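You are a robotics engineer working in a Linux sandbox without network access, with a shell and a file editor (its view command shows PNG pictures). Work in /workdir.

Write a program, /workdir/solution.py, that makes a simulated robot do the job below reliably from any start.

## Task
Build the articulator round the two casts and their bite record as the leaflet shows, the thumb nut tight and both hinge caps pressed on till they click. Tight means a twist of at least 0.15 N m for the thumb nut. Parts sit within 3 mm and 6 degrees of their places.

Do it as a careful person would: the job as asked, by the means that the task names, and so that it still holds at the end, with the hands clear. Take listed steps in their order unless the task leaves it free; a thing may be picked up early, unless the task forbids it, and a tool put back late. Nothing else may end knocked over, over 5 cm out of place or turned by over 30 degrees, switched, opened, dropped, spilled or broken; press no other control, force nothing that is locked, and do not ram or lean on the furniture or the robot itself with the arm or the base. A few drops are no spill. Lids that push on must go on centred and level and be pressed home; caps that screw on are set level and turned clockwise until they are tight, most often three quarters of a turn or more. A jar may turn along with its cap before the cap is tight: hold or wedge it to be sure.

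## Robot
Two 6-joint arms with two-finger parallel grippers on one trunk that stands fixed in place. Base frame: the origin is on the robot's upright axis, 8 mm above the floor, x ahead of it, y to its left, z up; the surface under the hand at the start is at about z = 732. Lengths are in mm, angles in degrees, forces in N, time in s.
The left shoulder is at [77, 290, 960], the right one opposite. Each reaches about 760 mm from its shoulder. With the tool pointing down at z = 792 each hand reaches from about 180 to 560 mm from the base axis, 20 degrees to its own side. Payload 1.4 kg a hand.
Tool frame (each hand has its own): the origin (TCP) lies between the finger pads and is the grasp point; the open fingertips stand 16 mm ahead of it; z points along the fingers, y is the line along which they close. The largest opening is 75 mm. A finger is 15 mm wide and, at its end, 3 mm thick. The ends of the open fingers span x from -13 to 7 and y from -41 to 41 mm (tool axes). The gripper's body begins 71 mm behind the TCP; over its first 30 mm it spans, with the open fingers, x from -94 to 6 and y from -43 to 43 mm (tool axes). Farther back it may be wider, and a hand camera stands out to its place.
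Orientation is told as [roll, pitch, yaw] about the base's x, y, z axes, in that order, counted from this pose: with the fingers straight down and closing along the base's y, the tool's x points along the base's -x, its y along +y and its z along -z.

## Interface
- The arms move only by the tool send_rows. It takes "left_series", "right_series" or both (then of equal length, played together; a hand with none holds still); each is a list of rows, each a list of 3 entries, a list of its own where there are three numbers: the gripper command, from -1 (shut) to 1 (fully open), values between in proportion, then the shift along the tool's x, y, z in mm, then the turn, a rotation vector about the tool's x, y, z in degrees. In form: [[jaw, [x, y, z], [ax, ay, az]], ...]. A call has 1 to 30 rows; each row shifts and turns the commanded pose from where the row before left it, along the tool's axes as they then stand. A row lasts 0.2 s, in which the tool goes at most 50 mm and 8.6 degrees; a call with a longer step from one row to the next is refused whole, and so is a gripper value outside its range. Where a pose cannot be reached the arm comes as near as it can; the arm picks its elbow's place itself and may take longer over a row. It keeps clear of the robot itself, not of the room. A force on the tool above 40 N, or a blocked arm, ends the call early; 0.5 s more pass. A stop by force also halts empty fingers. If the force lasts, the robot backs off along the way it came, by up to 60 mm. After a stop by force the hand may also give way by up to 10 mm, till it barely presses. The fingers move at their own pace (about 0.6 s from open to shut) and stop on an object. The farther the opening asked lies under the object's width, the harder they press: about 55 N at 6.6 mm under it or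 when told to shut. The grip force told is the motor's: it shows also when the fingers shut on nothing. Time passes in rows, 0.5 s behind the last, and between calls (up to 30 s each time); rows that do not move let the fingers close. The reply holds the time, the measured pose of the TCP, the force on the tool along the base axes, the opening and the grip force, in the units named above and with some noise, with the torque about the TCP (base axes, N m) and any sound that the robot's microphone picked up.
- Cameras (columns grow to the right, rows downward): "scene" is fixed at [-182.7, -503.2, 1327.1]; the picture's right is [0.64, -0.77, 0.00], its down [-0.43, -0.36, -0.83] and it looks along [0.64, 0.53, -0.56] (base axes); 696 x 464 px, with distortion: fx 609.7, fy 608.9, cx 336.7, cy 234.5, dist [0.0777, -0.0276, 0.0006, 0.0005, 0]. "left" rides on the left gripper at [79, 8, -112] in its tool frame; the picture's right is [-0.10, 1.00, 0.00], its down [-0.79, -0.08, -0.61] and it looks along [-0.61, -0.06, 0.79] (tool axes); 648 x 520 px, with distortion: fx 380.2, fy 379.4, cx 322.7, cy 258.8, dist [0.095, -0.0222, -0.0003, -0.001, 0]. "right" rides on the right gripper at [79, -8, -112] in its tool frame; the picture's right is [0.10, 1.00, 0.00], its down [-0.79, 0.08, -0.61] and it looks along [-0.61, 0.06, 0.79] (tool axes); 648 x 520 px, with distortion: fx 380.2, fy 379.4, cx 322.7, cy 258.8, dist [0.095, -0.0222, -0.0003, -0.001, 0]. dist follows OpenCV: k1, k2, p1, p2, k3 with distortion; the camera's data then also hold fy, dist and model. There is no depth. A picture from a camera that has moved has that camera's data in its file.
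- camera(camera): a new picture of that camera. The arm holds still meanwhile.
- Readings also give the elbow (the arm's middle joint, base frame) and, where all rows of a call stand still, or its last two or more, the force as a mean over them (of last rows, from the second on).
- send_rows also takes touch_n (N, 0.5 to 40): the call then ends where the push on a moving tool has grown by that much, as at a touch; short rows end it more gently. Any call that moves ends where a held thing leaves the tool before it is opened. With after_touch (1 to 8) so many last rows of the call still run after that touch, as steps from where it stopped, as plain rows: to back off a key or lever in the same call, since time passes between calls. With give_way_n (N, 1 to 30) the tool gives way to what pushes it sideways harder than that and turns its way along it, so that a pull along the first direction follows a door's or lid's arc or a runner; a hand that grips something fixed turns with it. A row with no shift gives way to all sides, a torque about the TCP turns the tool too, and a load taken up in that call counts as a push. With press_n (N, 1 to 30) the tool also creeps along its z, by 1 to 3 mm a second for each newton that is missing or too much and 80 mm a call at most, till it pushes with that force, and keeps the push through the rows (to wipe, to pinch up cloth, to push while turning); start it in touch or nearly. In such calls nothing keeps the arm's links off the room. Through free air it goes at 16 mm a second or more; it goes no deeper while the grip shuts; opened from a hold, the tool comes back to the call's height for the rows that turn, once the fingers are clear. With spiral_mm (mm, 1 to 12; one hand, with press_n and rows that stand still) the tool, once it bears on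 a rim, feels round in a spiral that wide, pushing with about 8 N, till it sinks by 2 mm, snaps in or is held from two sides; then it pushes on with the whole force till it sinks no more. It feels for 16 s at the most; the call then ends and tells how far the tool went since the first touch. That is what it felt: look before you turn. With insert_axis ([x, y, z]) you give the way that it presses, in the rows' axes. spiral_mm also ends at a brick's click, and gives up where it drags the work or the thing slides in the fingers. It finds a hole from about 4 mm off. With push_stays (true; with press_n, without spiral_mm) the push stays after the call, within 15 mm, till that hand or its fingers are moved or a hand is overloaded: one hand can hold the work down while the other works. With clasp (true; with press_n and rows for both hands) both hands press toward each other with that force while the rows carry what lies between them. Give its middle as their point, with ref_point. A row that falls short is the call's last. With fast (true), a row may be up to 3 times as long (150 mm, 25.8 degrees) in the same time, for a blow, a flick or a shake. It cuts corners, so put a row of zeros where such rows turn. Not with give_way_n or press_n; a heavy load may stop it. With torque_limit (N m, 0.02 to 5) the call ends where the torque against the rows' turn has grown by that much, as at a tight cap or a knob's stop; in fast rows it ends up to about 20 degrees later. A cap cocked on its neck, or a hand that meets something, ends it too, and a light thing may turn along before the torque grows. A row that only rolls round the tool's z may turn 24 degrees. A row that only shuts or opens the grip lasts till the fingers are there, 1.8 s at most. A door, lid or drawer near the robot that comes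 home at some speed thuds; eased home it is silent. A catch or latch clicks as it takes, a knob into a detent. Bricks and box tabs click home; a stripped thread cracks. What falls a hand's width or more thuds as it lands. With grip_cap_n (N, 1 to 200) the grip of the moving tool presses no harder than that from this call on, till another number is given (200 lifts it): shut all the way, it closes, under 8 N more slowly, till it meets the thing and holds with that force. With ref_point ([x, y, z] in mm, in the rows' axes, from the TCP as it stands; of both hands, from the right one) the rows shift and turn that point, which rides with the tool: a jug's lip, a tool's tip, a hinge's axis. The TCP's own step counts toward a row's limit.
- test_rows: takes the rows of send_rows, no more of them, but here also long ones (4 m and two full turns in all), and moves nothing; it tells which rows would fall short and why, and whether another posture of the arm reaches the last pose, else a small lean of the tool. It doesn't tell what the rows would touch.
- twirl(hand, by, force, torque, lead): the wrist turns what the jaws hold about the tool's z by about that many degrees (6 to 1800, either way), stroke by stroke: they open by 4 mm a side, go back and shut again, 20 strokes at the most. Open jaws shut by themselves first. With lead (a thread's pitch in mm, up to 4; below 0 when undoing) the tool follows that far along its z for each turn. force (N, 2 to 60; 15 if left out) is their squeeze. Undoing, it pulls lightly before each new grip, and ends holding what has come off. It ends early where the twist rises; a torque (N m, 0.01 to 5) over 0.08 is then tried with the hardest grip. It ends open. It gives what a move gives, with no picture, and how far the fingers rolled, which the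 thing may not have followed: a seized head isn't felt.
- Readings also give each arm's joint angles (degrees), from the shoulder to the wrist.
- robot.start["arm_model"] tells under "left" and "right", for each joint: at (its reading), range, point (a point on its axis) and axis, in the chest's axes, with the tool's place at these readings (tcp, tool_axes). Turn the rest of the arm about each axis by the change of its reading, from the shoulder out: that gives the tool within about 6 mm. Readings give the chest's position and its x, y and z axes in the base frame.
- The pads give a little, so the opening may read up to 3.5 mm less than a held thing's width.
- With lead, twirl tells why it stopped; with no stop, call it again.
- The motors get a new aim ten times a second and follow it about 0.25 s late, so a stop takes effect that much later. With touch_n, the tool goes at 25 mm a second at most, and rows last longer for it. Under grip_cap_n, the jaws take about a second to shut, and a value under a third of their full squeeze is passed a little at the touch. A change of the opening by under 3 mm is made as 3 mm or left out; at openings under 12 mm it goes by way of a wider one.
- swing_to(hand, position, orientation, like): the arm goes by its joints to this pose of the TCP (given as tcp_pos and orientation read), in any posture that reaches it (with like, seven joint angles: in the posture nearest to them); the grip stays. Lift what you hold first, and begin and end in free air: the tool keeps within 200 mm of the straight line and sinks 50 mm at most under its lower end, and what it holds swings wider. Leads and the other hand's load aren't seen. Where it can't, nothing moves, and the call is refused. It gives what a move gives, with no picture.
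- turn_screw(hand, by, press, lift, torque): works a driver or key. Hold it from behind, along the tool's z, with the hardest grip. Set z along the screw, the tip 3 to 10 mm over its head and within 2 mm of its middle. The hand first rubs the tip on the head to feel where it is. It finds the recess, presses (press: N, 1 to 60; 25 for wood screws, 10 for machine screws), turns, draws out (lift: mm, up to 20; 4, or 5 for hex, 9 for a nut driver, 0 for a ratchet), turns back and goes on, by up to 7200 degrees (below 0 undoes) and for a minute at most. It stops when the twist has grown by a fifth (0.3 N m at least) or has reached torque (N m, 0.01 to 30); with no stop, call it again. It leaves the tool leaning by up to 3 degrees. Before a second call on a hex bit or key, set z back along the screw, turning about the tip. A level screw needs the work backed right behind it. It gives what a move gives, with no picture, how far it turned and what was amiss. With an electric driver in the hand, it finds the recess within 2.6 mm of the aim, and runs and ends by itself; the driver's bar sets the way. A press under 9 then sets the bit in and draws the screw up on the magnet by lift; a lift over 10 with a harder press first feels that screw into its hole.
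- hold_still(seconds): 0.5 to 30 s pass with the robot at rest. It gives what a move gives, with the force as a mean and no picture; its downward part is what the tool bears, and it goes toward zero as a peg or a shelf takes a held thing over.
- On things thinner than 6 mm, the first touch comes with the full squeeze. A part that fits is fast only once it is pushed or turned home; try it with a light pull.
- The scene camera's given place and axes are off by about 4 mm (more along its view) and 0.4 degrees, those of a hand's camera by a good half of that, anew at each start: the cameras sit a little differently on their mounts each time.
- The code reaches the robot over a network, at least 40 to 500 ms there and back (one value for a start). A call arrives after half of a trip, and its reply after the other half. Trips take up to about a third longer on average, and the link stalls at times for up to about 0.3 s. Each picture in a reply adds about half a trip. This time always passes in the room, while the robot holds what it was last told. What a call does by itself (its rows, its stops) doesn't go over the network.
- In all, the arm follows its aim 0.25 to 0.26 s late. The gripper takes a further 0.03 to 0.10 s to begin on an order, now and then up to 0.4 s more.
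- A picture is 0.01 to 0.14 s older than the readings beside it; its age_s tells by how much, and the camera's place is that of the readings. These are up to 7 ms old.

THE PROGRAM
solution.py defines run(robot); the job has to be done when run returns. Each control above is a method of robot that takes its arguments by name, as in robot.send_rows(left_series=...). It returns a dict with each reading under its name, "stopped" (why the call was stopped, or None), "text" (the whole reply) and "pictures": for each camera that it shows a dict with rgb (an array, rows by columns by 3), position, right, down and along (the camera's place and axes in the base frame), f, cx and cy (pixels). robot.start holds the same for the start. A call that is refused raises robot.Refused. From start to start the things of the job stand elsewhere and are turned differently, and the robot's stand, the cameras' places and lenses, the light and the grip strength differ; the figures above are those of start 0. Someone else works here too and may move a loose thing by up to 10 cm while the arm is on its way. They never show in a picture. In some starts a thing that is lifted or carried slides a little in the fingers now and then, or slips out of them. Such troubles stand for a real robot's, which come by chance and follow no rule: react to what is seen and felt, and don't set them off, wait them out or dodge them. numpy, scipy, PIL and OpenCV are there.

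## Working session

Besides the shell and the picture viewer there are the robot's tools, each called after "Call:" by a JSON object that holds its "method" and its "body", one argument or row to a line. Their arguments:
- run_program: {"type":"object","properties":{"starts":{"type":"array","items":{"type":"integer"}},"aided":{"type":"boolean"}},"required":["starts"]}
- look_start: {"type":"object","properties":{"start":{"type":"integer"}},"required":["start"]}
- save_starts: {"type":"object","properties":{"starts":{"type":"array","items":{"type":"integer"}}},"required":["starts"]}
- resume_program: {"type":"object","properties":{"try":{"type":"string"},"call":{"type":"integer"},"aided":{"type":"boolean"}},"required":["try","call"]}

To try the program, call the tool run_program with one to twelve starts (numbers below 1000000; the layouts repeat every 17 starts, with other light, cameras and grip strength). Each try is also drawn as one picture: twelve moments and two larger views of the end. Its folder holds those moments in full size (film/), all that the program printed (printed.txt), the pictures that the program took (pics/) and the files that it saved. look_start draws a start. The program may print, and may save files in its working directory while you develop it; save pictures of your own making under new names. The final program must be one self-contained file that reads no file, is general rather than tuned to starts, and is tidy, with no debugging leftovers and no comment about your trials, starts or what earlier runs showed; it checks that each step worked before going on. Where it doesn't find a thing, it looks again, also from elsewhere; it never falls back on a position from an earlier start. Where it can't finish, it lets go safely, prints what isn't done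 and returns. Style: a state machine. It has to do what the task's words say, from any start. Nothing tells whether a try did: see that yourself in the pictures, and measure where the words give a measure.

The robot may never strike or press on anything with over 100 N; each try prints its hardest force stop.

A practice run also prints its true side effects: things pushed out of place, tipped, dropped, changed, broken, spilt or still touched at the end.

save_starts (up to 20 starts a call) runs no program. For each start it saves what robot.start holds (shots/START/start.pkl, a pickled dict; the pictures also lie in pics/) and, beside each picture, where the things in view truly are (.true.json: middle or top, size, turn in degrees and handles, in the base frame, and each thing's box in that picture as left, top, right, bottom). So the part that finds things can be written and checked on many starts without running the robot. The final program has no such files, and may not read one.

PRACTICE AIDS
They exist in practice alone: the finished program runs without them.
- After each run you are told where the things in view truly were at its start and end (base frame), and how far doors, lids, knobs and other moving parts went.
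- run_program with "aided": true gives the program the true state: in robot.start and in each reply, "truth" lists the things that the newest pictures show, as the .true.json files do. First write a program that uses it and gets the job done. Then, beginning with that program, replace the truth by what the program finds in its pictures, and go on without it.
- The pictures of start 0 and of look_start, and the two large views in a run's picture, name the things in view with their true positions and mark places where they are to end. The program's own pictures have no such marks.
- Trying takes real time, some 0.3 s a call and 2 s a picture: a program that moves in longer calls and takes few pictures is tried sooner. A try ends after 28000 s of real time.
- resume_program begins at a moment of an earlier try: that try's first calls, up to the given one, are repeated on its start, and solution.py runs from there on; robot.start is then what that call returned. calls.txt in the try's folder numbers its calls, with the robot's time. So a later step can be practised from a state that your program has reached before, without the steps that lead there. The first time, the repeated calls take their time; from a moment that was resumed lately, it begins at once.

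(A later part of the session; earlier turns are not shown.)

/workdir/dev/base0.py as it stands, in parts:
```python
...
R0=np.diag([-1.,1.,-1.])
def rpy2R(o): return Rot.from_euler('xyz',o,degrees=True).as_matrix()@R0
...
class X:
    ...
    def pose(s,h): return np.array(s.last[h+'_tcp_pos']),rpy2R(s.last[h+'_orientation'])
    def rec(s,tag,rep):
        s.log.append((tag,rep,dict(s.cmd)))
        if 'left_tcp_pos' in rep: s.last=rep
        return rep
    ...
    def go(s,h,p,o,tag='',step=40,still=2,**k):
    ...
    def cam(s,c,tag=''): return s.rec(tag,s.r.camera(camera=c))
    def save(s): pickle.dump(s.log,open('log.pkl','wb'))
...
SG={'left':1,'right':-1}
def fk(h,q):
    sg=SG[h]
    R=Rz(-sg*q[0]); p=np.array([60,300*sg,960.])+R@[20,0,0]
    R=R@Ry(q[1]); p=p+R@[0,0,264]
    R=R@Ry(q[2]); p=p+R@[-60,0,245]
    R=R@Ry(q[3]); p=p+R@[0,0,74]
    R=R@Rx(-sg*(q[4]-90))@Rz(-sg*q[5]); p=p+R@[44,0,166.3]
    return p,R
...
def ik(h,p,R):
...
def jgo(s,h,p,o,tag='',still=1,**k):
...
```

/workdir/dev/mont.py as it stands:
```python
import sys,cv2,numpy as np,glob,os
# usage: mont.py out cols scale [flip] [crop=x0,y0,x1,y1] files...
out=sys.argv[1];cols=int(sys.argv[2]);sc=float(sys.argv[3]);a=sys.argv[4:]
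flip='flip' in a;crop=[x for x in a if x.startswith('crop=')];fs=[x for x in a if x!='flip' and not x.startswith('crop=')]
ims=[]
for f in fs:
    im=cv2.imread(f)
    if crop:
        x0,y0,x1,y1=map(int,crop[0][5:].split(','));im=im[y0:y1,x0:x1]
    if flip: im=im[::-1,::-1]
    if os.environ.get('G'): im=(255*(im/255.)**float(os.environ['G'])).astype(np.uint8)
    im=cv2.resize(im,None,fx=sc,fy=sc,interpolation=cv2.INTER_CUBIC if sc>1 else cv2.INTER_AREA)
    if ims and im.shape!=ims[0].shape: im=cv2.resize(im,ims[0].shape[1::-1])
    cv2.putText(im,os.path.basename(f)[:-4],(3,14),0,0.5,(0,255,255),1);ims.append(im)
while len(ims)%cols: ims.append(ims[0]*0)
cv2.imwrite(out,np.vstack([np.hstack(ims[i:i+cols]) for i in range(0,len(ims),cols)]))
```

View /tmp/m.png

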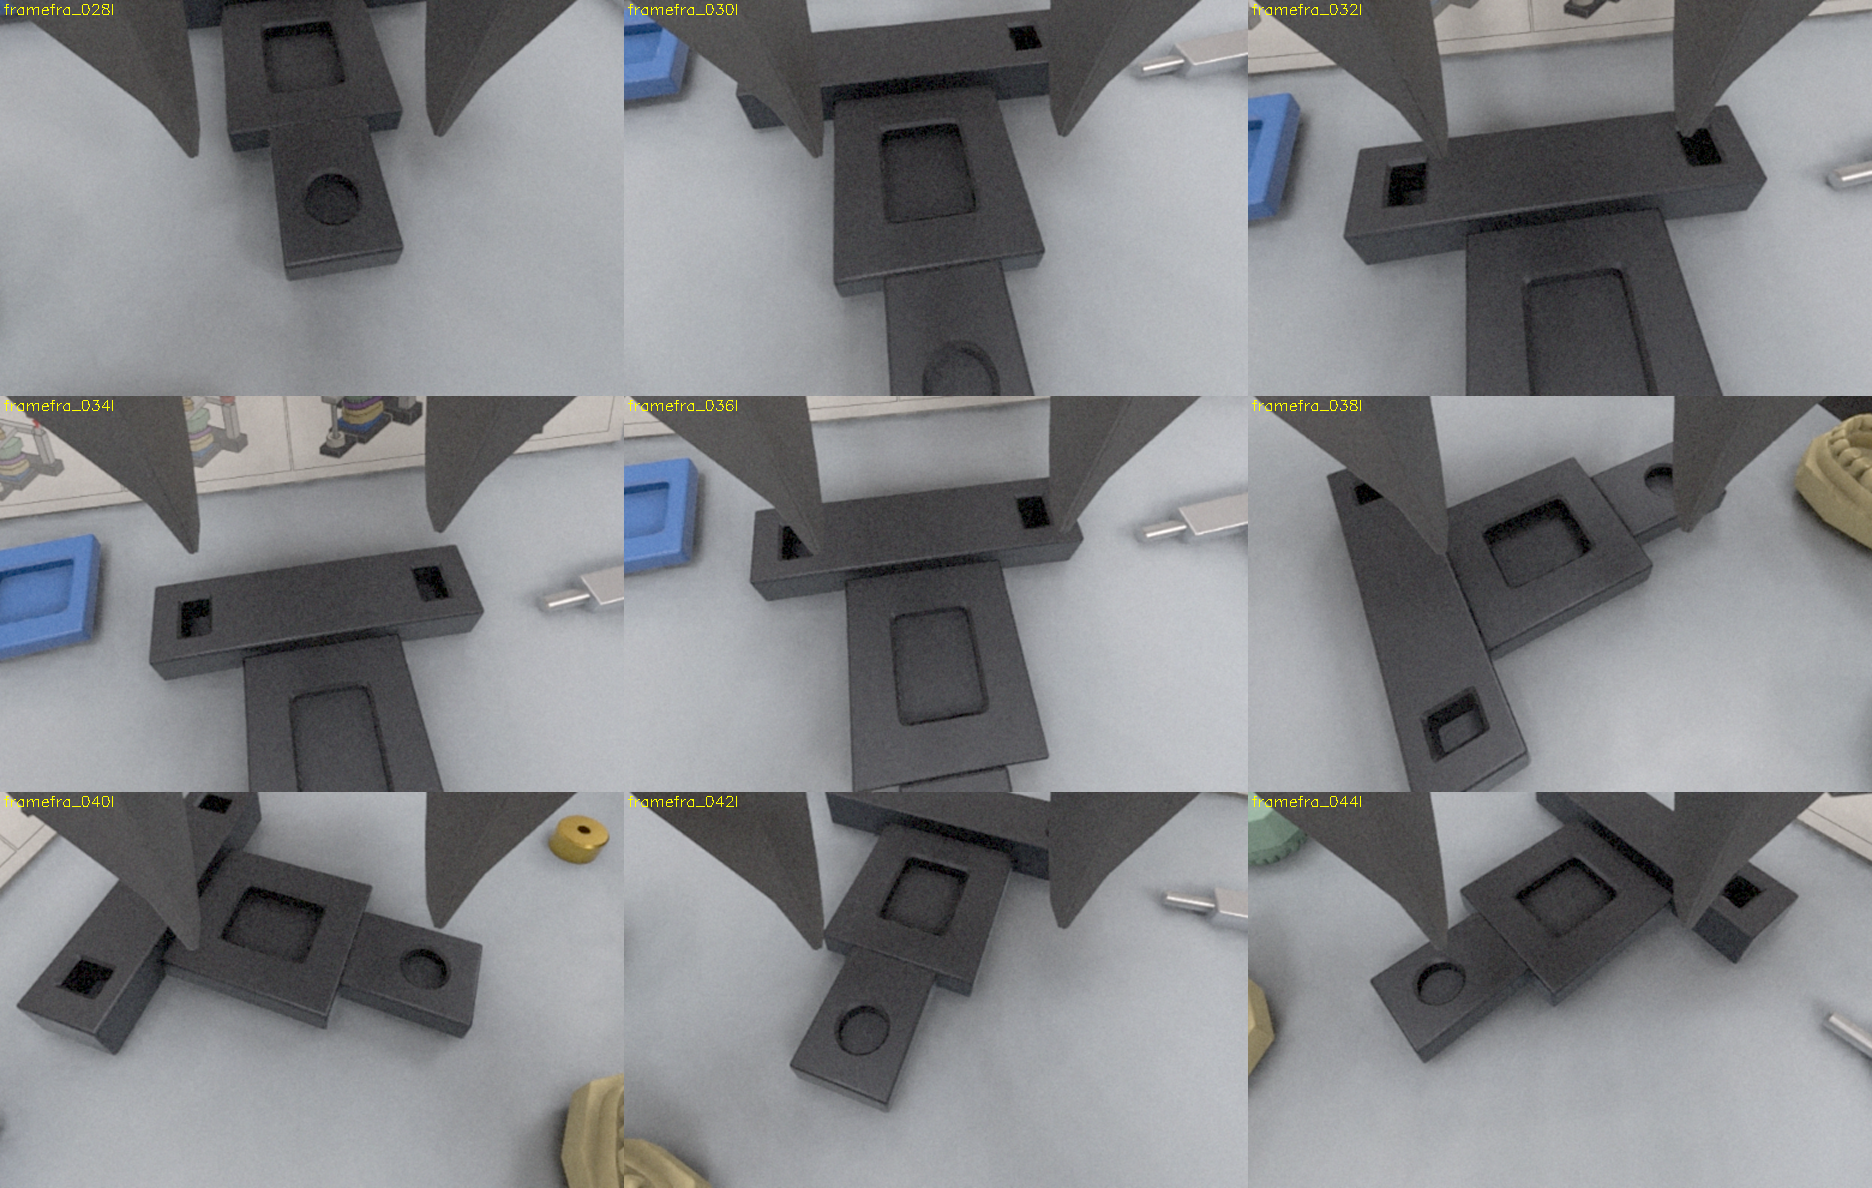

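View /tmp/m2.png

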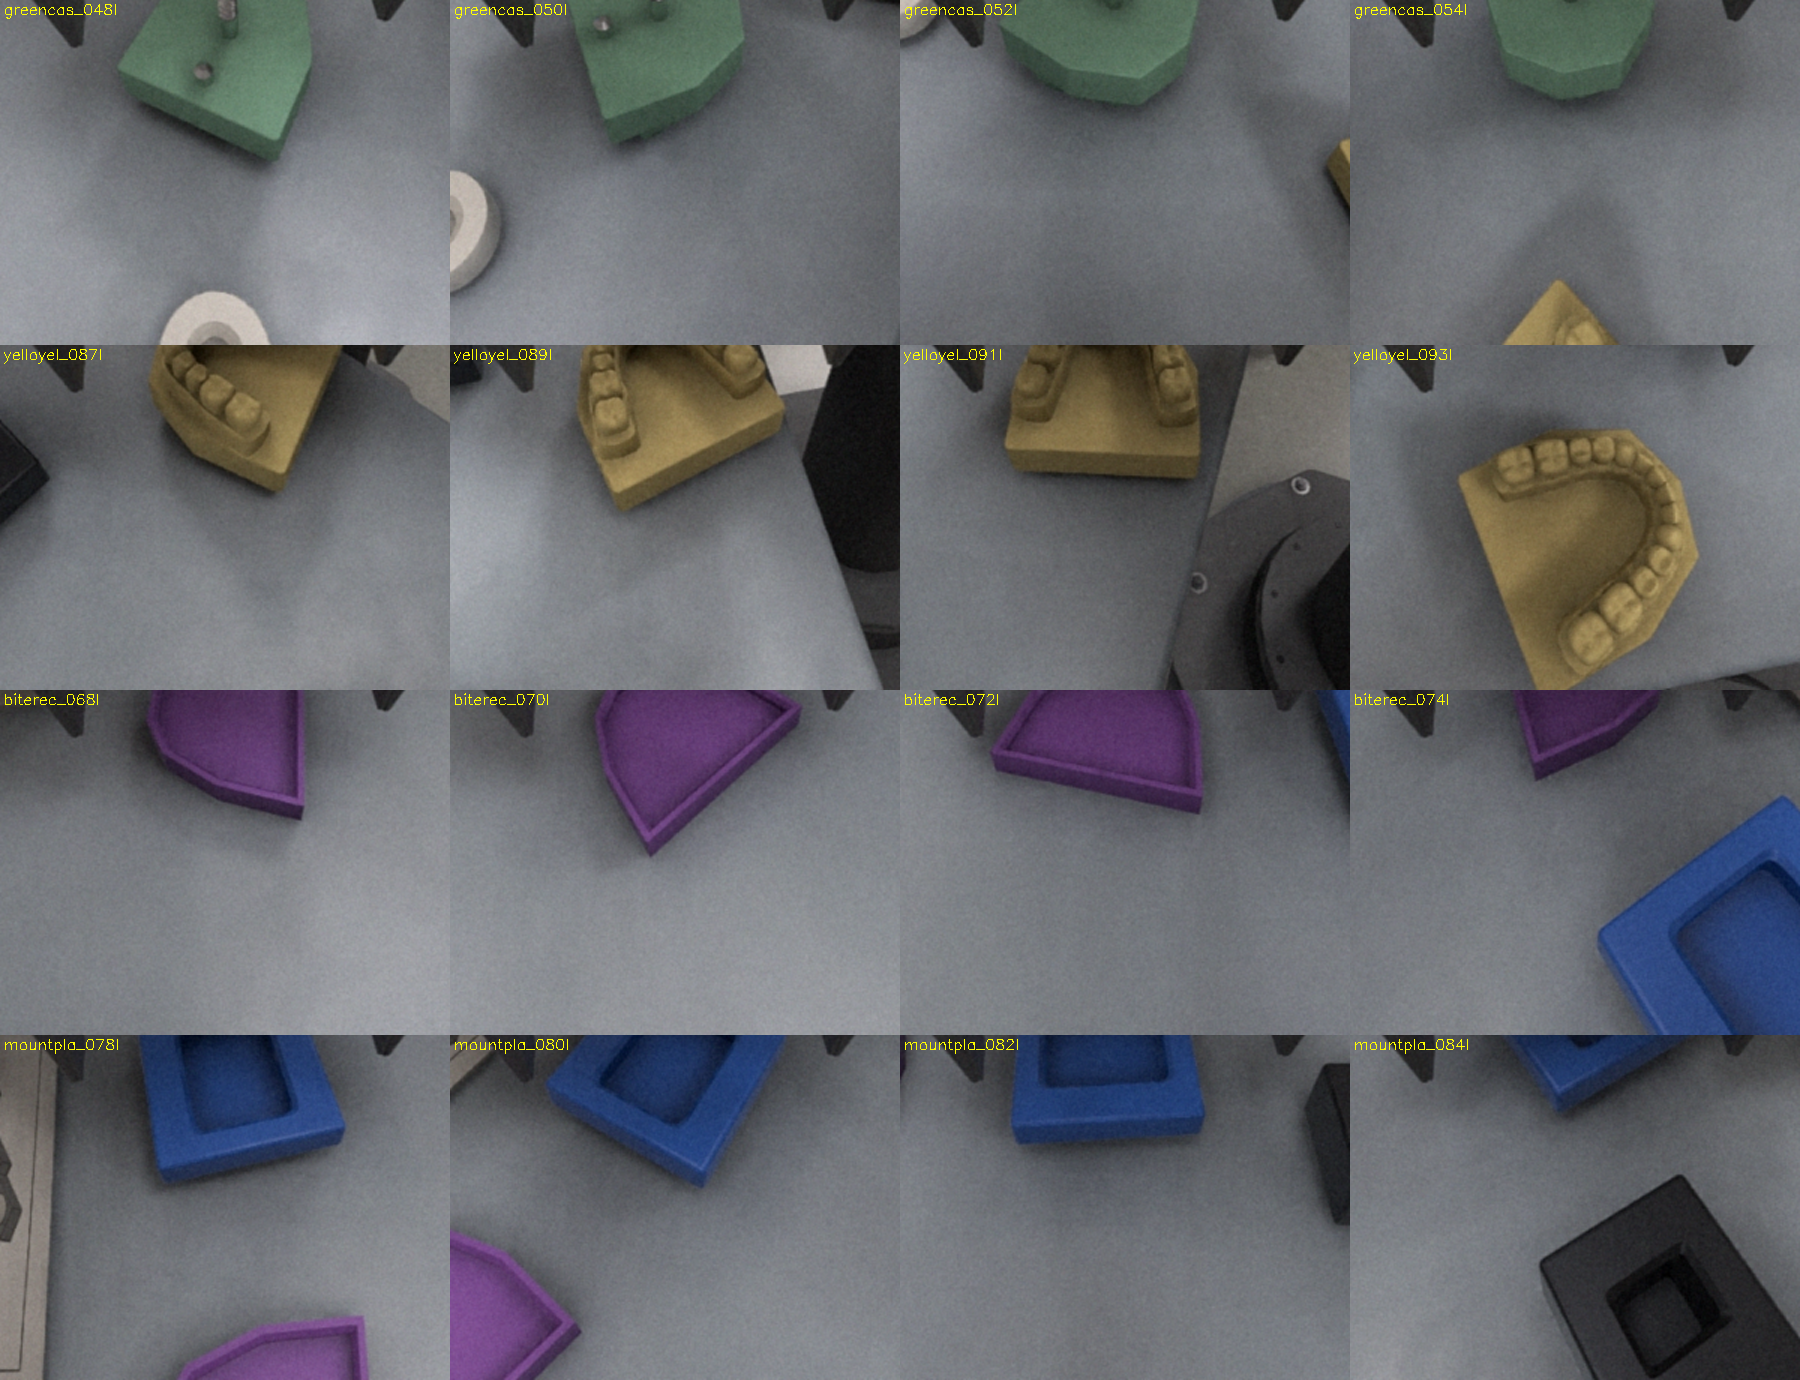

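```bash
cd /workdir; export G=0.75; python3 dev/mont.py /tmp/m2.png 6 1.6 flip crop=210,130,400,310 ex5/green* ex5/yello*089* ex5/bite*07[02]* ex5/mount*0{78,82}* ex5/incistab*0{58,62}* ex5/thumb*{098,100}* ex5/hinge*117* ex5/fork* ex5/incispin*135*; python3 dev/mont.py /tmp/m.png 4 0.72 flip ex5/stand* ex5/artic*{107,111}* ex5/fing*
```

```text
(no output)
```

View /tmp/m2.png

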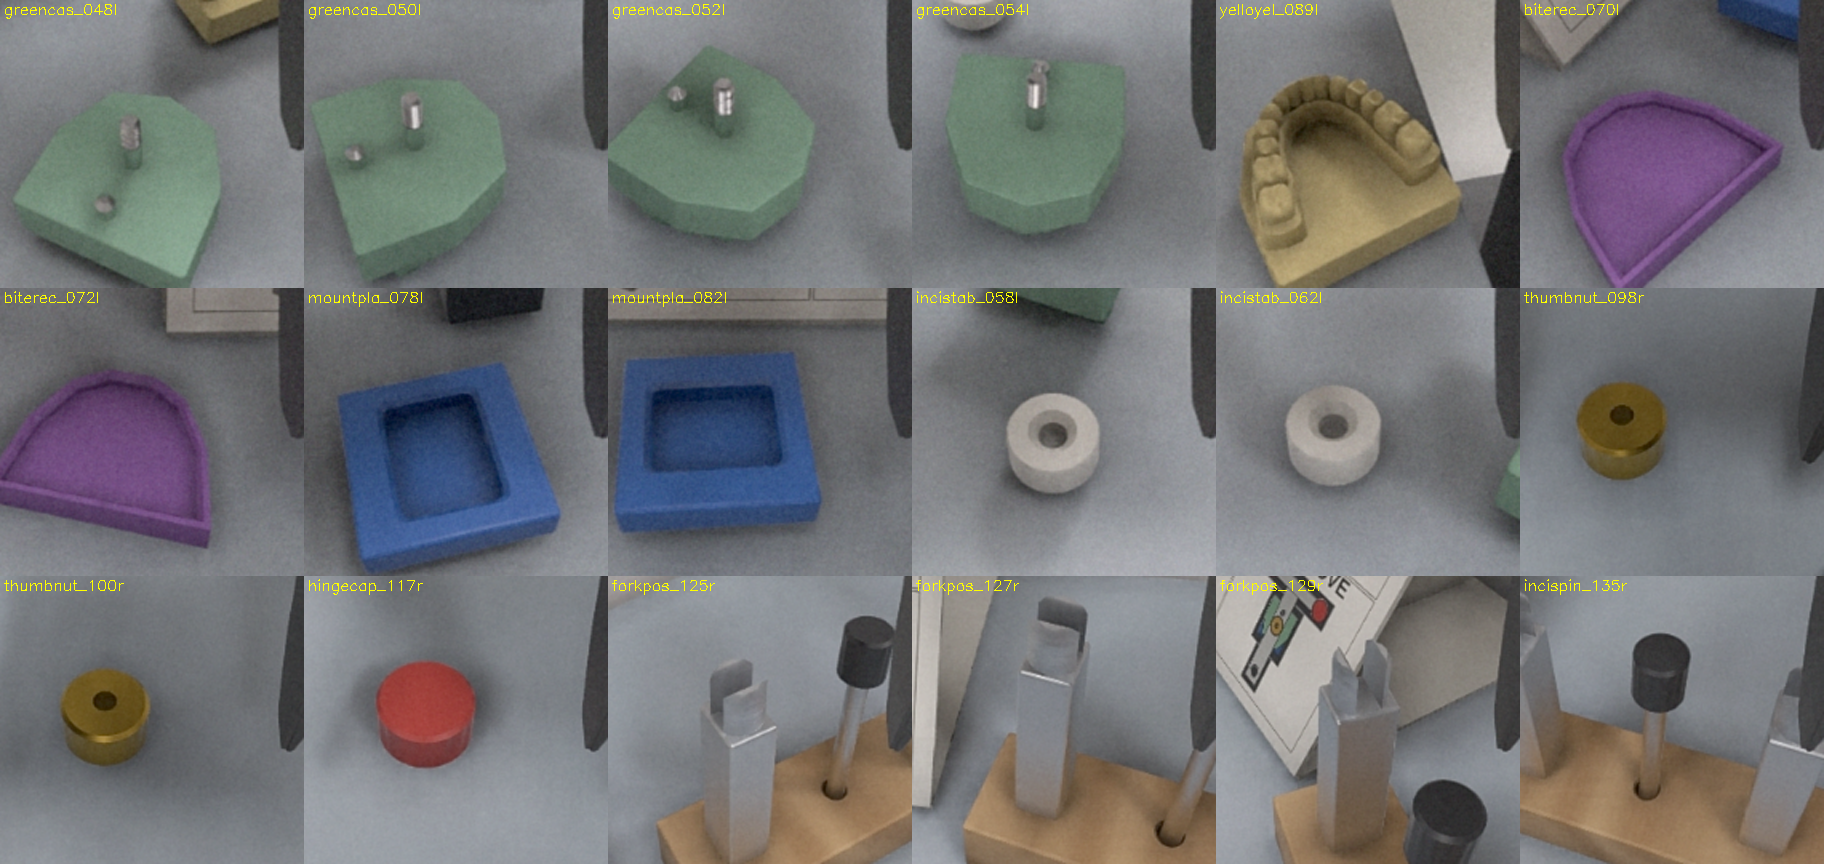

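View /tmp/m.png

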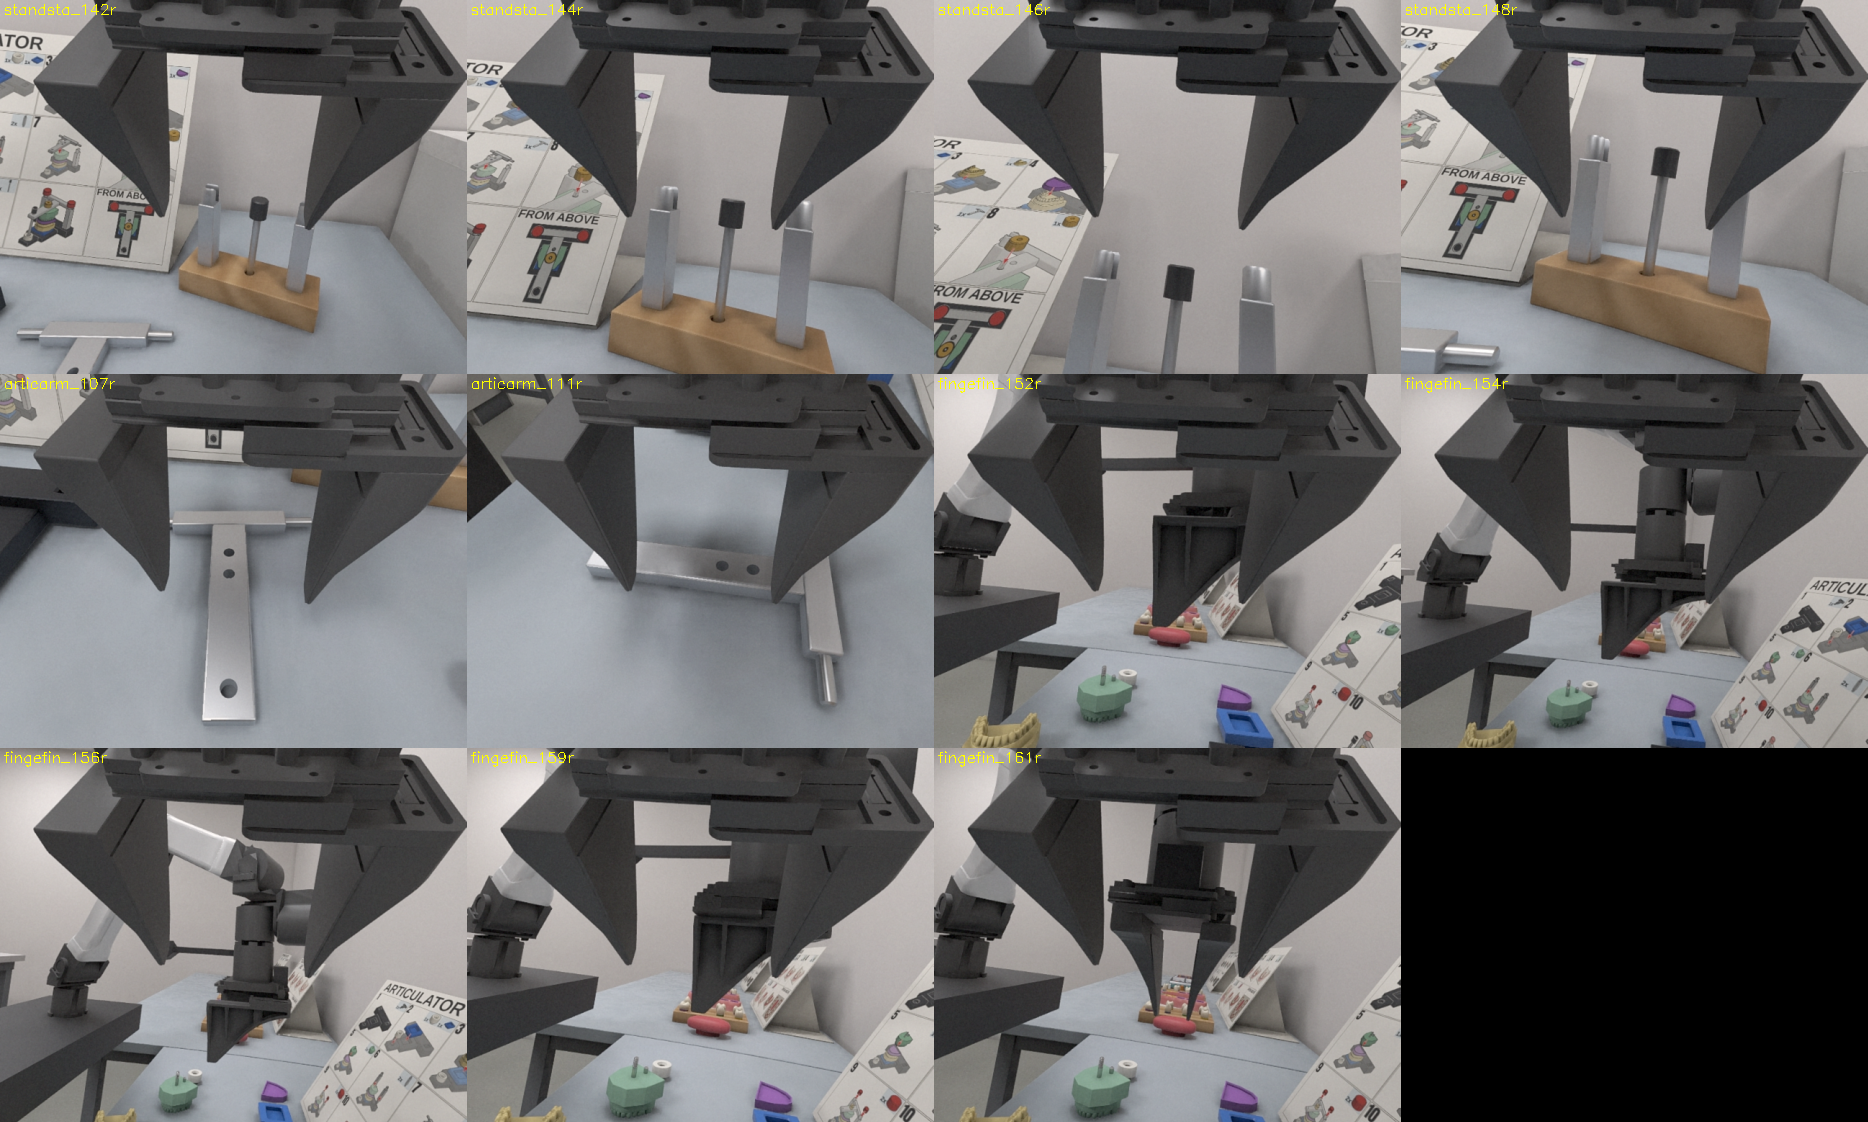

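```bash
cd /workdir
cat dev/base0.py > solution.py; cat >> solution.py <<'E'
def run(robot):
    x=X(robot)
    def show(t,r,h='left'):
        x.rec(t,r)
        extra={k:v for k,v in r.items() if not k.startswith(('left_','right_','chest','left joints','right joints')) and k not in('text','truth','pictures','stopped','clock')}
        print(t,r['clock'],r[h+'_tcp_pos'],r[h+'_orientation'],r[h+'_ft_force'],r.get(h+'_mean force'),r[h+'_torque'],r[h+'_finger_gap'],r[h+'_grip_force'],r['stopped'],extra)
    Z=[0,0,0]
    x.jgo('right',[330,-280,980],[0,-10,0])
    show('swing',robot.swing_to(hand='left',position=[400,200,850],orientation=[0,0,0]))
    show('still',robot.send_rows(left_series=[[1,Z,Z]]*3))
    show('swing',robot.swing_to(hand='left',position=[400,200,850],orientation=[0,0,0]))
    show('swing',robot.swing_to(hand='left',position=[402,200,850],orientation=[0,0,0]))
    show('still',robot.send_rows(left_series=[[1,Z,Z]]*10))
    x.cmd['left']=(np.array([402,200,850.]),R0)
    x.jaw['left']=-1
    x.go('left',[400,200,765],[0,0,0])
    for i in range(16):
        x.go('left',[400,200,763-2*i],[0,0,0],still=3)
    x.go('left',[400,200,765],[0,0,0])
    show('touch',robot.send_rows(left_series=[[-1,[0,0,2],Z]]*20,touch_n=6))
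    show('still',robot.send_rows(left_series=[[-1,Z,Z]]*3))
    show('up',robot.send_rows(left_series=[[-1,[0,0,-5],Z]]*2+[[-1,Z,Z]]*3))
    show('press',robot.send_rows(left_series=[[-1,Z,Z]]*15,press_n=8))
    show('still',robot.send_rows(left_series=[[-1,Z,Z]]*3))
    show('up',robot.send_rows(left_series=[[-1,[0,0,-10],Z]]*4+[[-1,Z,Z]]*3))
    show('swing',robot.swing_to(hand='left',position=[400,200,800],orientation=[0,0,0]))
    x.cmd['left']=(np.array([400,200,800.]),R0)
    x.jaw['left']=1
    x.go('left',[345,94,810],[0,0,0]);x.cam('left')
    x.go('left',[345,94,756],[0,0,0]);x.cam('left')
    show('shut',robot.send_rows(left_series=[[-1,Z,Z]]*3,grip_cap_n=25)); x.jaw['left']=-1
    x.cam('left')
    x.go('left',[345,88,756],[0,0,0],step=2)
    r=x.go('left',[345,82,756],[0,0,0],step=2)
    if abs(r['left_tcp_pos'][1]-82)<6:
        x.go('left',[345,82,766],[0,0,0],step=4);x.cam('left')
        x.go('left',[335,30,757],[0,0,0],step=6)
    x.cam('left')
    x.jaw['left']=1
    show('open',robot.send_rows(left_series=[[1,Z,Z]]*3))
    x.go('left',[345,94,900],[0,0,0]);x.cam('left');x.cam('scene')
    x.save()
E
```

```text
(no output)
```

Call:
{"method": "run_program", "body": {
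  "starts": [0],
  "aided": true
}}

```text
start 0: the program ran to its end; ended at 61 s after 44 calls; force stops 0; side effects: none; picture: runs/006_start0/film.png
truly, at the start (base frame, mm): incisal table middle [336.0, 327.0, 743.0], turned -77.0 degrees; mounting plate middle [498.0, 230.0, 742.0], turned -176.0 degrees; yellow lower cast middle [255.0, 137.0, 752.0], turned 17.0 degrees; bite record middle [508.0, 323.0, 738.0], turned 77.0 degrees; green upper cast middle [317.0, 241.0, 763.0], turned -35.0 degrees; fork post middle [555.0, -164.0, 799.0], turned -102.0 degrees; fork post middle [534.0, -262.0, 799.0], turned -102.0 degrees; articulator arm middle [400.0, -92.0, 738.0], turned -83.0 degrees; incisal pin middle [545.0, -215.0, 795.0], turned -102.0 degrees; hinge cap middle [350.0, -237.0, 740.0], turned 122.0 degrees; hinge cap middle [283.0, -275.0, 740.0], turned 169.0 degrees; thumb nut middle [278.0, -18.0, 739.0], turned 134.0 degrees; articulator frame middle [402.0, 94.0, 746.0], turned -90.0 degrees; post stand middle [545.0, -213.0, 747.0], turned -102.0 degrees; articulator leaflet middle [653.0, 95.0, 865.0], turned -90.0 degrees
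truly, at the end (base frame, mm): incisal table middle [336.0, 327.0, 743.0], turned -77.0 degrees; mounting plate middle [498.0, 230.0, 742.0], turned -176.0 degrees; yellow lower cast middle [255.0, 137.0, 752.0], turned 17.0 degrees; bite record middle [508.0, 323.0, 738.0], turned 77.0 degrees; green upper cast middle [317.0, 241.0, 763.0], turned -35.0 degrees; fork post middle [555.0, -164.0, 799.0], turned -102.0 degrees; fork post middle [534.0, -262.0, 799.0], turned -102.0 degrees; articulator arm middle [400.0, -92.0, 738.0], turned -83.0 degrees; incisal pin middle [545.0, -215.0, 795.0], turned -102.0 degrees; hinge cap middle [350.0, -237.0, 740.0], turned 122.0 degrees; hinge cap middle [283.0, -275.0, 740.0], turned 169.0 degrees; thumb nut middle [278.0, -18.0, 739.0], turned 134.0 degrees; articulator frame middle [402.0, 94.0, 746.0], turned -89.0 degrees; articulator leaflet middle [653.0, 95.0, 865.0], turned -90.0 degrees; post stand middle [545.0, -213.0, 747.0], turned -102.0 degrees
-0.6, 0.7, 0.9] 0.0 None 26.3 
 left want [400. 200. 739.] [0. 0. 0.] d [ 6.  -0.6  9.1] [-0.5 -1.2  0.7] [-0.3, 0.5, 0.8] 0.0 None 27.7 
 left want [400. 200. 737.] [0. 0. 0.] d [ 6.  -0.5 11. ] [-0.5 -1.2  0.7] [-0.3, -0.8, 1.6] 0.0 None 29.0 
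 left want [400. 200. 735.] [0. 0. 0.] d [ 6.  -0.6 12.9] [-0.5 -1.2  0.7] [1.0, 0.4, 4.4] 0.0 None 30.4 
 left want [400. 200. 733.] [0. 0. 0.] d [ 6.  -0.5 14.9] [-0.4 -1.2  0.7] [0.4, 0.7, 5.2] 0.0 None 31.8 
 left want [400. 200. 765.] [0. 0. 0.] d [-3.   1.8 -7.8] [0.1 0.8 0.7] [1.0, -0.3, -1.7] 0.0 None 33.0 
touch 37.3 [406.2, 199.7, 748.2] [-0.5, -1.2, 0.8] [-0.7, 0.6, 3.9] None [0.03, -0.03, 0.03] 0.0 38.9 stopped in row 19 (left hand): the force on the tool changed by as much as was asked; the commanded pose now lies on the row's line, as far along as the tool got {'stopped in row 19 (left hand)': "the force on the tool changed by as much as was asked; the commanded pose now lies on the row's line, as far along as the tool got"}
still 38.5 [406.2, 199.7, 748.3] [-0.5, -1.2, 0.8] [0.2, -0.9, 3.4] [0.21, -0.09, 3.48] [0.03, -0.02, 0.0] 0.0 38.0 None {}
up 40.1 [401.8, 200.6, 749.2] [-0.2, -0.2, 0.8] [-0.7, -0.5, -1.1] [0.77, 0.12, -1.05] [0.0, -0.01, 0.01] 0.0 37.9 None {}
press 43.7 [406.2, 200.0, 747.4] [-0.4, -1.2, 0.8] [-2.7, 0.2, 9.5] [-1.22, 0.81, 5.16] [0.02, 0.06, 0.0] 0.0 38.4 None {}
still 44.8 [406.2, 200.0, 747.4] [-0.4, -1.2, 0.8] [-2.4, 0.8, 9.9] [-2.19, 0.99, 9.6] [0.03, 0.03, 0.01] 0.0 37.9 None {}
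up 46.8 [400.6, 201.1, 759.3] [-0.2, -0.1, 0.8] [1.0, -0.2, -0.6] [0.94, -0.11, -1.4] [0.0, -0.02, -0.02] 0.0 38.1 None {}
swing 47.6 [399.9, 201.2, 790.9] [-0.1, 0.0, 0.7] [-0.2, 0.3, -0.5] None [-0.02, -0.03, 0.02] 0.0 38.7 None {}
 left want [345.  94. 810.] [0. 0. 0.] d [-3.2  0.8 -7.2] [ 0.2  1.  -0.9] [0.0, -0.5, -1.5] 75.0 None 49.2 
 left want [345.  94. 756.] [0. 0. 0.] d [ 0.5 -2.7  6. ] [-0.4  0.  -0.7] [-0.3, 0.1, 0.4] 75.0 None 50.7 
shut 53.8 [345.4, 94.1, 761.8] [0.5, -0.2, 0.0] [0.9, 0.8, 2.4] [0.07, 0.43, 1.44] [-0.01, -0.06, 0.15] 41.0 20.6 None {}
 left want [345.  88. 756.] [0. 0. 0.] d [0.1 5.  5.7] [ 0.7 -0.2  0.7] [-0.7, 2.6, 1.9] 40.5 None 56.0 
 left want [345.  82. 756.] [0. 0. 0.] d [ 0.2 10.6  5.7] [1.  0.  1.2] [-2.0, 4.2, 2.2] 40.5 None 57.6 
open 59.1 [345.3, 85.8, 759.6] [0.4, -0.4, 0.4] [-2.1, 1.5, 1.1] [-2.12, 2.15, 0.97] [-0.02, 0.01, 0.04] 75.0 0.1 None {}
 left want [345.  94. 900.] [0. 0. 0.] d [-2.5 -0.2 -8.5] [1.1 0.6 0.1] [-0.2, -0.1, -1.1] 75.0 None 60.9
```

```bash
cd /workdir; sed 's/  */ /g' runs/006_start0/printed.txt | head -32
```

```text
swing 2.8 [388.6, 203.5, 848.7] [0.5, 2.2, 1.9] [-1.4, 0.1, -0.7] None [0.0, 0.03, 0.01] 75.0 0.2 None {}
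still 4.0 [393.9, 202.9, 848.5] [0.2, 1.0, 0.7] [-1.2, 1.1, 0.3] [-1.76, 0.76, -0.43] [-0.01, 0.01, 0.02] 75.0 0.1 None {}
swing 4.8 [393.9, 202.9, 848.5] [0.2, 1.0, 0.7] [-1.3, 0.9, 0.5] None [0.04, 0.02, 0.02] 75.0 0.0 None {}
swing 5.5 [397.0, 202.3, 850.2] [0.0, 0.5, 0.7] [-1.8, 1.0, -0.4] None [-0.02, 0.01, 0.0] 75.0 0.1 None {}
still 8.1 [398.9, 201.7, 851.1] [-0.1, 0.2, 0.7] [-2.3, 1.4, -0.6] [-2.32, 0.92, -0.13] [-0.02, -0.02, 0.09] 75.0 0.0 None {}
 left want [400. 200. 765.] [0. 0. 0.] d [2.6 0.4 6.8] [-0.3 -0.7 0.7] [0.4, -0.2, 1.0] 0.0 None 9.7 
 left want [400. 200. 763.] [0. 0. 0.] d [3.4 0.2 8.6] [-0.4 -0.9 0.7] [-1.0, -0.2, 1.5] 0.0 None 11.1 
 left want [400. 200. 761.] [0. 0. 0.] d [4. 0.2 8.4] [-0.4 -1. 0.8] [-0.6, -0.2, 1.6] 0.0 None 12.5 
 left want [400. 200. 759.] [0. 0. 0.] d [ 4.6 -0.3 8.9] [-0.4 -1.1 0.7] [-0.4, -0.2, 1.5] 0.0 None 13.8 
 left want [400. 200. 757.] [0. 0. 0.] d [ 5.5 -0.3 8.8] [-0.5 -1.3 0.7] [1.3, 0.2, 1.2] 0.0 None 15.2 
 left want [400. 200. 755.] [0. 0. 0.] d [ 5.3 -0.6 8.6] [-0.5 -1.2 0.7] [0.7, -0.2, 0.5] 0.0 None 16.6 
 left want [400. 200. 753.] [0. 0. 0.] d [ 5.4 -0.3 8.9] [-0.4 -1.2 0.7] [0.0, -0.1, 0.0] 0.0 None 18.0 
 left want [400. 200. 751.] [0. 0. 0.] d [ 5.7 -0.4 8.8] [-0.4 -1.2 0.7] [-0.2, -0.3, -0.3] 0.0 None 19.4 
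 left want [400. 200. 749.] [0. 0. 0.] d [ 5.3 -0.4 8.7] [-0.4 -1.1 0.7] [0.1, -0.3, 1.3] 0.0 None 20.8 
 left want [400. 200. 747.] [0. 0. 0.] d [ 5.6 -0.5 8.6] [-0.4 -1.2 0.7] [0.0, 0.3, 1.6] 0.0 None 22.1 
 left want [400. 200. 745.] [0. 0. 0.] d [ 5.6 -0.6 8.9] [-0.4 -1.2 0.7] [1.0, -0.2, 1.6] 0.0 None 23.5 
 left want [400. 200. 743.] [0. 0. 0.] d [ 6. -0.7 8.9] [-0.5 -1.2 0.7] [-0.8, 1.2, 0.7] 0.0 None 24.9 
 left want [400. 200. 741.] [0. 0. 0.] d [ 5.4 -0.7 8.6] [-0.4 -1.1 0.7] [-0.6, 0.7, 0.9] 0.0 None 26.3 
 left want [400. 200. 739.] [0. 0. 0.] d [ 6. -0.6 9.1] [-0.5 -1.2 0.7] [-0.3, 0.5, 0.8] 0.0 None 27.7 
 left want [400. 200. 737.] [0. 0. 0.] d [ 6. -0.5 11. ] [-0.5 -1.2 0.7] [-0.3, -0.8, 1.6] 0.0 None 29.0 
 left want [400. 200. 735.] [0. 0. 0.] d [ 6. -0.6 12.9] [-0.5 -1.2 0.7] [1.0, 0.4, 4.4] 0.0 None 30.4 
 left want [400. 200. 733.] [0. 0. 0.] d [ 6. -0.5 14.9] [-0.4 -1.2 0.7] [0.4, 0.7, 5.2] 0.0 None 31.8 
 left want [400. 200. 765.] [0. 0. 0.] d [-3. 1.8 -7.8] [0.1 0.8 0.7] [1.0, -0.3, -1.7] 0.0 None 33.0 
touch 37.3 [406.2, 199.7, 748.2] [-0.5, -1.2, 0.8] [-0.7, 0.6, 3.9] None [0.03, -0.03, 0.03] 0.0 38.9 stopped in row 19 (left hand): the force on the tool changed by as much as was asked; the commanded pose now lies on the row's line, as far along as the tool got {'stopped in row 19 (left hand)': "the force on the tool changed by as much as was asked; the commanded pose now lies on the row's line, as far along as the tool got"}
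still 38.5 [406.2, 199.7, 748.3] [-0.5, -1.2, 0.8] [0.2, -0.9, 3.4] [0.21, -0.09, 3.48] [0.03, -0.02, 0.0] 0.0 38.0 None {}
up 40.1 [401.8, 200.6, 749.2] [-0.2, -0.2, 0.8] [-0.7, -0.5, -1.1] [0.77, 0.12, -1.05] [0.0, -0.01, 0.01] 0.0 37.9 None {}
press 43.7 [406.2, 200.0, 747.4] [-0.4, -1.2, 0.8] [-2.7, 0.2, 9.5] [-1.22, 0.81, 5.16] [0.02, 0.06, 0.0] 0.0 38.4 None {}
still 44.8 [406.2, 200.0, 747.4] [-0.4, -1.2, 0.8] [-2.4, 0.8, 9.9] [-2.19, 0.99, 9.6] [0.03, 0.03, 0.01] 0.0 37.9 None {}
up 46.8 [400.6, 201.1, 759.3] [-0.2, -0.1, 0.8] [1.0, -0.2, -0.6] [0.94, -0.11, -1.4] [0.0, -0.02, -0.02] 0.0 38.1 None {}
swing 47.6 [399.9, 201.2, 790.9] [-0.1, 0.0, 0.7] [-0.2, 0.3, -0.5] None [-0.02, -0.03, 0.02] 0.0 38.7 None {}
 left want [345. 94. 810.] [0. 0. 0.] d [-3.2 0.8 -7.2] [ 0.2 1. -0.9] [0.0, -0.5, -1.5] 75.0 None 49.2 
 left want [345. 94. 756.] [0. 0. 0.] d [ 0.5 -2.7 6. ] [-0.4 0. -0.7] [-0.3, 0.1, 0.4] 75.0 None 50.7 
```

```bash
cd /workdir; cat > /tmp/k.py <<'E'
import pickle,numpy as np,sys
sys.path.insert(0,'dev')
from base0 import *
np.set_printoptions(suppress=True,linewidth=200,precision=2)
L=pickle.load(open('runs/005_start0/log.pkl','rb'))
for h in('left','right'):
    prev=None;E=[];D=[]
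    for t,r,c in L[1:]:
        if 'left_tcp_pos' in r:
            qc=ik(h,*c[h]);q=ik(h,np.array(r[h+'_tcp_pos']),rpy2R(r[h+'_orientation']))
            if qc is None or q is None: continue
            if prev is not None and np.abs(qc-prev).max()>0.01:
                E.append(q-qc);D.append(qc-prev)
            prev=qc
    E=np.array(E);D=np.array(D)
    for j in range(6):
        print(h,j,end=' ')
        for lo,hi in((-400,-30),(-30,-10),(-10,-3),(3,10),(10,30),(30,400)):
            m=(D[:,j]>lo)&(D[:,j]<hi)
            print('%5.2f+-%.2f(%2d)'%(E[m,j].mean() if m.any() else 0,E[m,j].std() if m.any() else 0,m.sum()),end='  ')
        print()
L=pickle.load(open('runs/006_start0/log.pkl','rb'))
h='left'
for t,r,c in L[7:26]:
    if 'left_tcp_pos' in r:
        qc=ik(h,*c[h]);q=ik(h,np.array(r[h+'_tcp_pos']),rpy2R(r[h+'_orientation']));print(qc,q-qc,r.get('left_mean force'))
E
python3 /tmp/k.py
```

```text
left 0  0.00+-0.00( 0)   0.14+-0.36( 8)   0.29+-0.20( 7)  -0.32+-0.34( 5)  -0.06+-0.29(10)   0.00+-0.00( 0)  
left 1  0.00+-0.00( 0)   1.05+-0.33( 8)   1.13+-0.57( 9)  -1.13+-0.38(14)  -1.30+-0.38( 3)  -1.05+-0.20( 3)  
left 2  0.88+-0.38( 4)   0.85+-0.65( 8)   1.07+-0.39(10)  -0.19+-0.42( 8)  -0.07+-0.55( 7)  -0.01+-1.07( 4)  
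left 3  0.00+-0.00( 0)   0.82+-0.27(12)   0.51+-0.24( 6)  -0.75+-0.31( 8)  -0.93+-0.30(12)  -1.16+-0.00( 1)  
left 4  0.00+-0.00( 0)   0.72+-0.08( 2)   0.58+-0.20( 5)  -0.69+-0.18( 6)  -1.05+-0.26( 3)   0.00+-0.00( 0)  
left 5  0.97+-0.17( 7)   0.92+-0.31( 4)   0.77+-0.10( 9)  -0.53+-0.13( 5)  -0.68+-0.22( 5)  -0.82+-0.16(16)  
right 0  0.00+-0.00( 0)   0.21+-0.12( 4)   0.42+-0.08( 4)  -0.38+-0.14( 6)  -0.08+-0.17( 2)  -0.40+-0.00( 1)  
right 1  0.64+-0.00( 1)   1.05+-0.41( 6)   1.01+-0.38( 4)  -0.97+-0.36( 5)  -1.30+-0.41( 5)  -1.36+-0.36( 2)  
right 2  2.50+-0.00( 1)   1.32+-0.50( 7)   0.88+-0.29( 8)  -0.17+-0.42( 5)  -0.59+-0.44( 7)  -0.29+-0.00( 1)  
right 3  1.43+-0.35( 4)   0.81+-0.30( 4)   0.57+-0.37( 3)  -0.40+-0.21( 4)  -1.25+-0.53( 6)  -0.92+-0.00( 1)  
right 4  1.23+-0.00( 1)   0.72+-0.00( 1)   0.83+-0.30( 9)  -0.57+-0.06( 6)  -0.75+-0.03( 3)   0.00+-0.00( 0)  
right 5  1.13+-0.13(14)   1.15+-0.31( 3)   0.87+-0.12( 2)  -0.44+-0.04( 3)   0.00+-0.00( 0)  -0.99+-0.30(11)  
[14.6  41.66 99.15 39.2  90.   14.6 ] [-0.27 -1.1  -0.02  0.37 -0.11  0.43] [0.43, 0.23, 0.58]
[14.6  41.92 99.22 38.86 90.   14.6 ] [-0.29 -1.37 -0.06  0.47 -0.15  0.41] [-0.56, 0.14, 1.09]
[14.6  42.18 99.3  38.52 90.   14.6 ] [-0.31 -1.34 -0.09  0.36 -0.13  0.49] [-0.36, 0.36, 1.34]
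[14.6  42.45 99.37 38.18 90.   14.6 ] [-0.24 -1.37 -0.2   0.4  -0.1   0.46] [-0.08, -0.3, 1.05]
[14.6  42.72 99.43 37.85 90.   14.6 ] [-0.29 -1.39 -0.17  0.18 -0.15  0.41] [0.34, 0.0, 1.17]
[14.6  42.99 99.49 37.51 90.   14.6 ] [-0.25 -1.31 -0.24  0.26 -0.17  0.44] [-0.03, 0.19, 1.24]
[14.6  43.27 99.55 37.18 90.   14.6 ] [-0.26 -1.34 -0.28  0.35 -0.07  0.44] [-0.18, -0.12, 1.2]
[14.6  43.54 99.61 36.85 90.   14.6 ] [-0.25 -1.28 -0.36  0.38 -0.07  0.44] [-0.1, 0.22, 1.03]
[14.6  43.82 99.66 36.52 90.   14.6 ] [-0.25 -1.26 -0.34  0.44 -0.1   0.45] [0.42, 0.07, 1.42]
[14.6  44.1  99.71 36.19 90.   14.6 ] [-0.24 -1.29 -0.3   0.32 -0.07  0.46] [-0.09, 0.19, 1.08]
[14.6  44.38 99.76 35.87 90.   14.6 ] [-0.22 -1.33 -0.3   0.36 -0.07  0.47] [-0.05, 0.15, 1.02]
[14.6  44.66 99.8  35.54 90.   14.6 ] [-0.26 -1.29 -0.38  0.38 -0.17  0.43] [0.0, 0.52, 1.02]
[14.6  44.95 99.84 35.22 90.   14.6 ] [-0.21 -1.26 -0.33  0.42 -0.1   0.48] [0.01, 0.34, 0.93]
[14.6  45.23 99.87 34.9  90.   14.6 ] [-0.28 -1.34 -0.34  0.39 -0.17  0.42] [-0.29, 0.04, 1.3]
[14.6  45.52 99.9  34.58 90.   14.6 ] [-0.29 -1.62 -0.36  0.69 -0.17  0.41] [0.08, 0.21, 1.82]
[14.6  45.81 99.93 34.26 90.   14.6 ] [-0.28 -1.89 -0.4   1.   -0.17  0.42] [0.63, 0.62, 3.94]
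[14.6  46.1  99.96 33.94 90.   14.6 ] [-0.25 -2.17 -0.45  1.35 -0.07  0.45] [-0.2, 0.18, 4.78]
[14.6  41.66 99.15 39.2  90.   14.6 ] [-0.27  1.1   0.35 -0.65 -0.11  0.43] [1.21, -0.2, -1.57]
[14.6  41.66 99.15 39.2  90.   14.6 ] [-0.34  2.24  0.35 -3.88 -0.17  0.46] None
```

```bash
cd /workdir
cat dev/base0.py > solution.py; cat >> solution.py <<'E'
def run(robot):
    x=X(robot);rng=np.random.default_rng(1);Z=[0,0,0]
    T={}
    def upd(r):
        for t in r['truth']: T[t['name']]=t
    upd(robot.start)
    x.jgo('right',[330,-280,1000],[0,-10,0]);x.jgo('left',[380,150,980],[0,-10,0]);upd(x.cam('left','survey'))
    f=np.array(T['articulator frame']['centre'])
    for h in('left','right'):
        sg=SG[h]
        x.jgo(h,[450,280*sg,1150],[0,-75,0])
        for j in(1,0,-0.6,-1,1):
            x.jaw[h]=j;x.rec('jaw',robot.send_rows(**{h+'_series':[[j,Z,Z]]*3}));x.cam(h,'fing')
        x.jgo(h,[380,250*sg,950],[0,-10,0])
        n=0
        for k in range(3000):
            R=rpy2R([rng.uniform(-15,15),-rng.uniform(0,50),-sg*rng.uniform(-40,110)])
            d=R@np.array([-rng.uniform(0.25,0.6),rng.uniform(-.1,.1),1]);d/=np.linalg.norm(d)
            p=f-d*rng.uniform(230,330)-R@[79,0,-112]
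            if ik(h,p,R) is None or p[2]<f[2]+(90 if p[1]>f[1]-30 else 150) or p[0]>f[0]+50 or (p+R@[79,0,-112])[0]<200 or (p+R@[79,0,-112])[2]<f[2]+150: continue
            if x.jgo(h,p,R,'cal',still=2): upd(x.cam(h,'cal')); n+=1
            if n%4==0 and n:
                q=ik(h,p,R)
                for sgn in(1,-1):
                    if x.jgo(h,*fk(h,q+sgn*np.array([3,-3,3,3,3,3])),'cal'):
                        x.jgo(h,p,R,'cal',still=2);x.cam(h,'cal')
            if n>=16: break
        x.jgo(h,[380,200*sg,950],[0,-10,0])
        x.jgo(h,[330,280*sg,1000],[0,-10,0])
    if abs(f[0]-402)<2:
        x.jgo('left',[345,94,830],[0,0,0])
        x.go('left',[345,94,752],[0,0,0])
        robot.send_rows(left_series=[[-1,Z,Z]]*3,grip_cap_n=40); x.jaw['left']=-1
        for y in (84,74,64,54,34,14,-6):
            r=x.go('left',[345,y,754],[0,0,0],step=4)
            if abs(r['left_ft_force'][1])>14: break
        x.go('left',[345,r['left_tcp_pos'][1],754],[0,0,0],step=4)
        x.jaw['left']=1;robot.send_rows(left_series=[[1,Z,Z]]*3)
        x.go('left',[345,r['left_tcp_pos'][1],900],[0,0,0]);x.cam('left')
    x.save()
E
```

```text
(no output)
```

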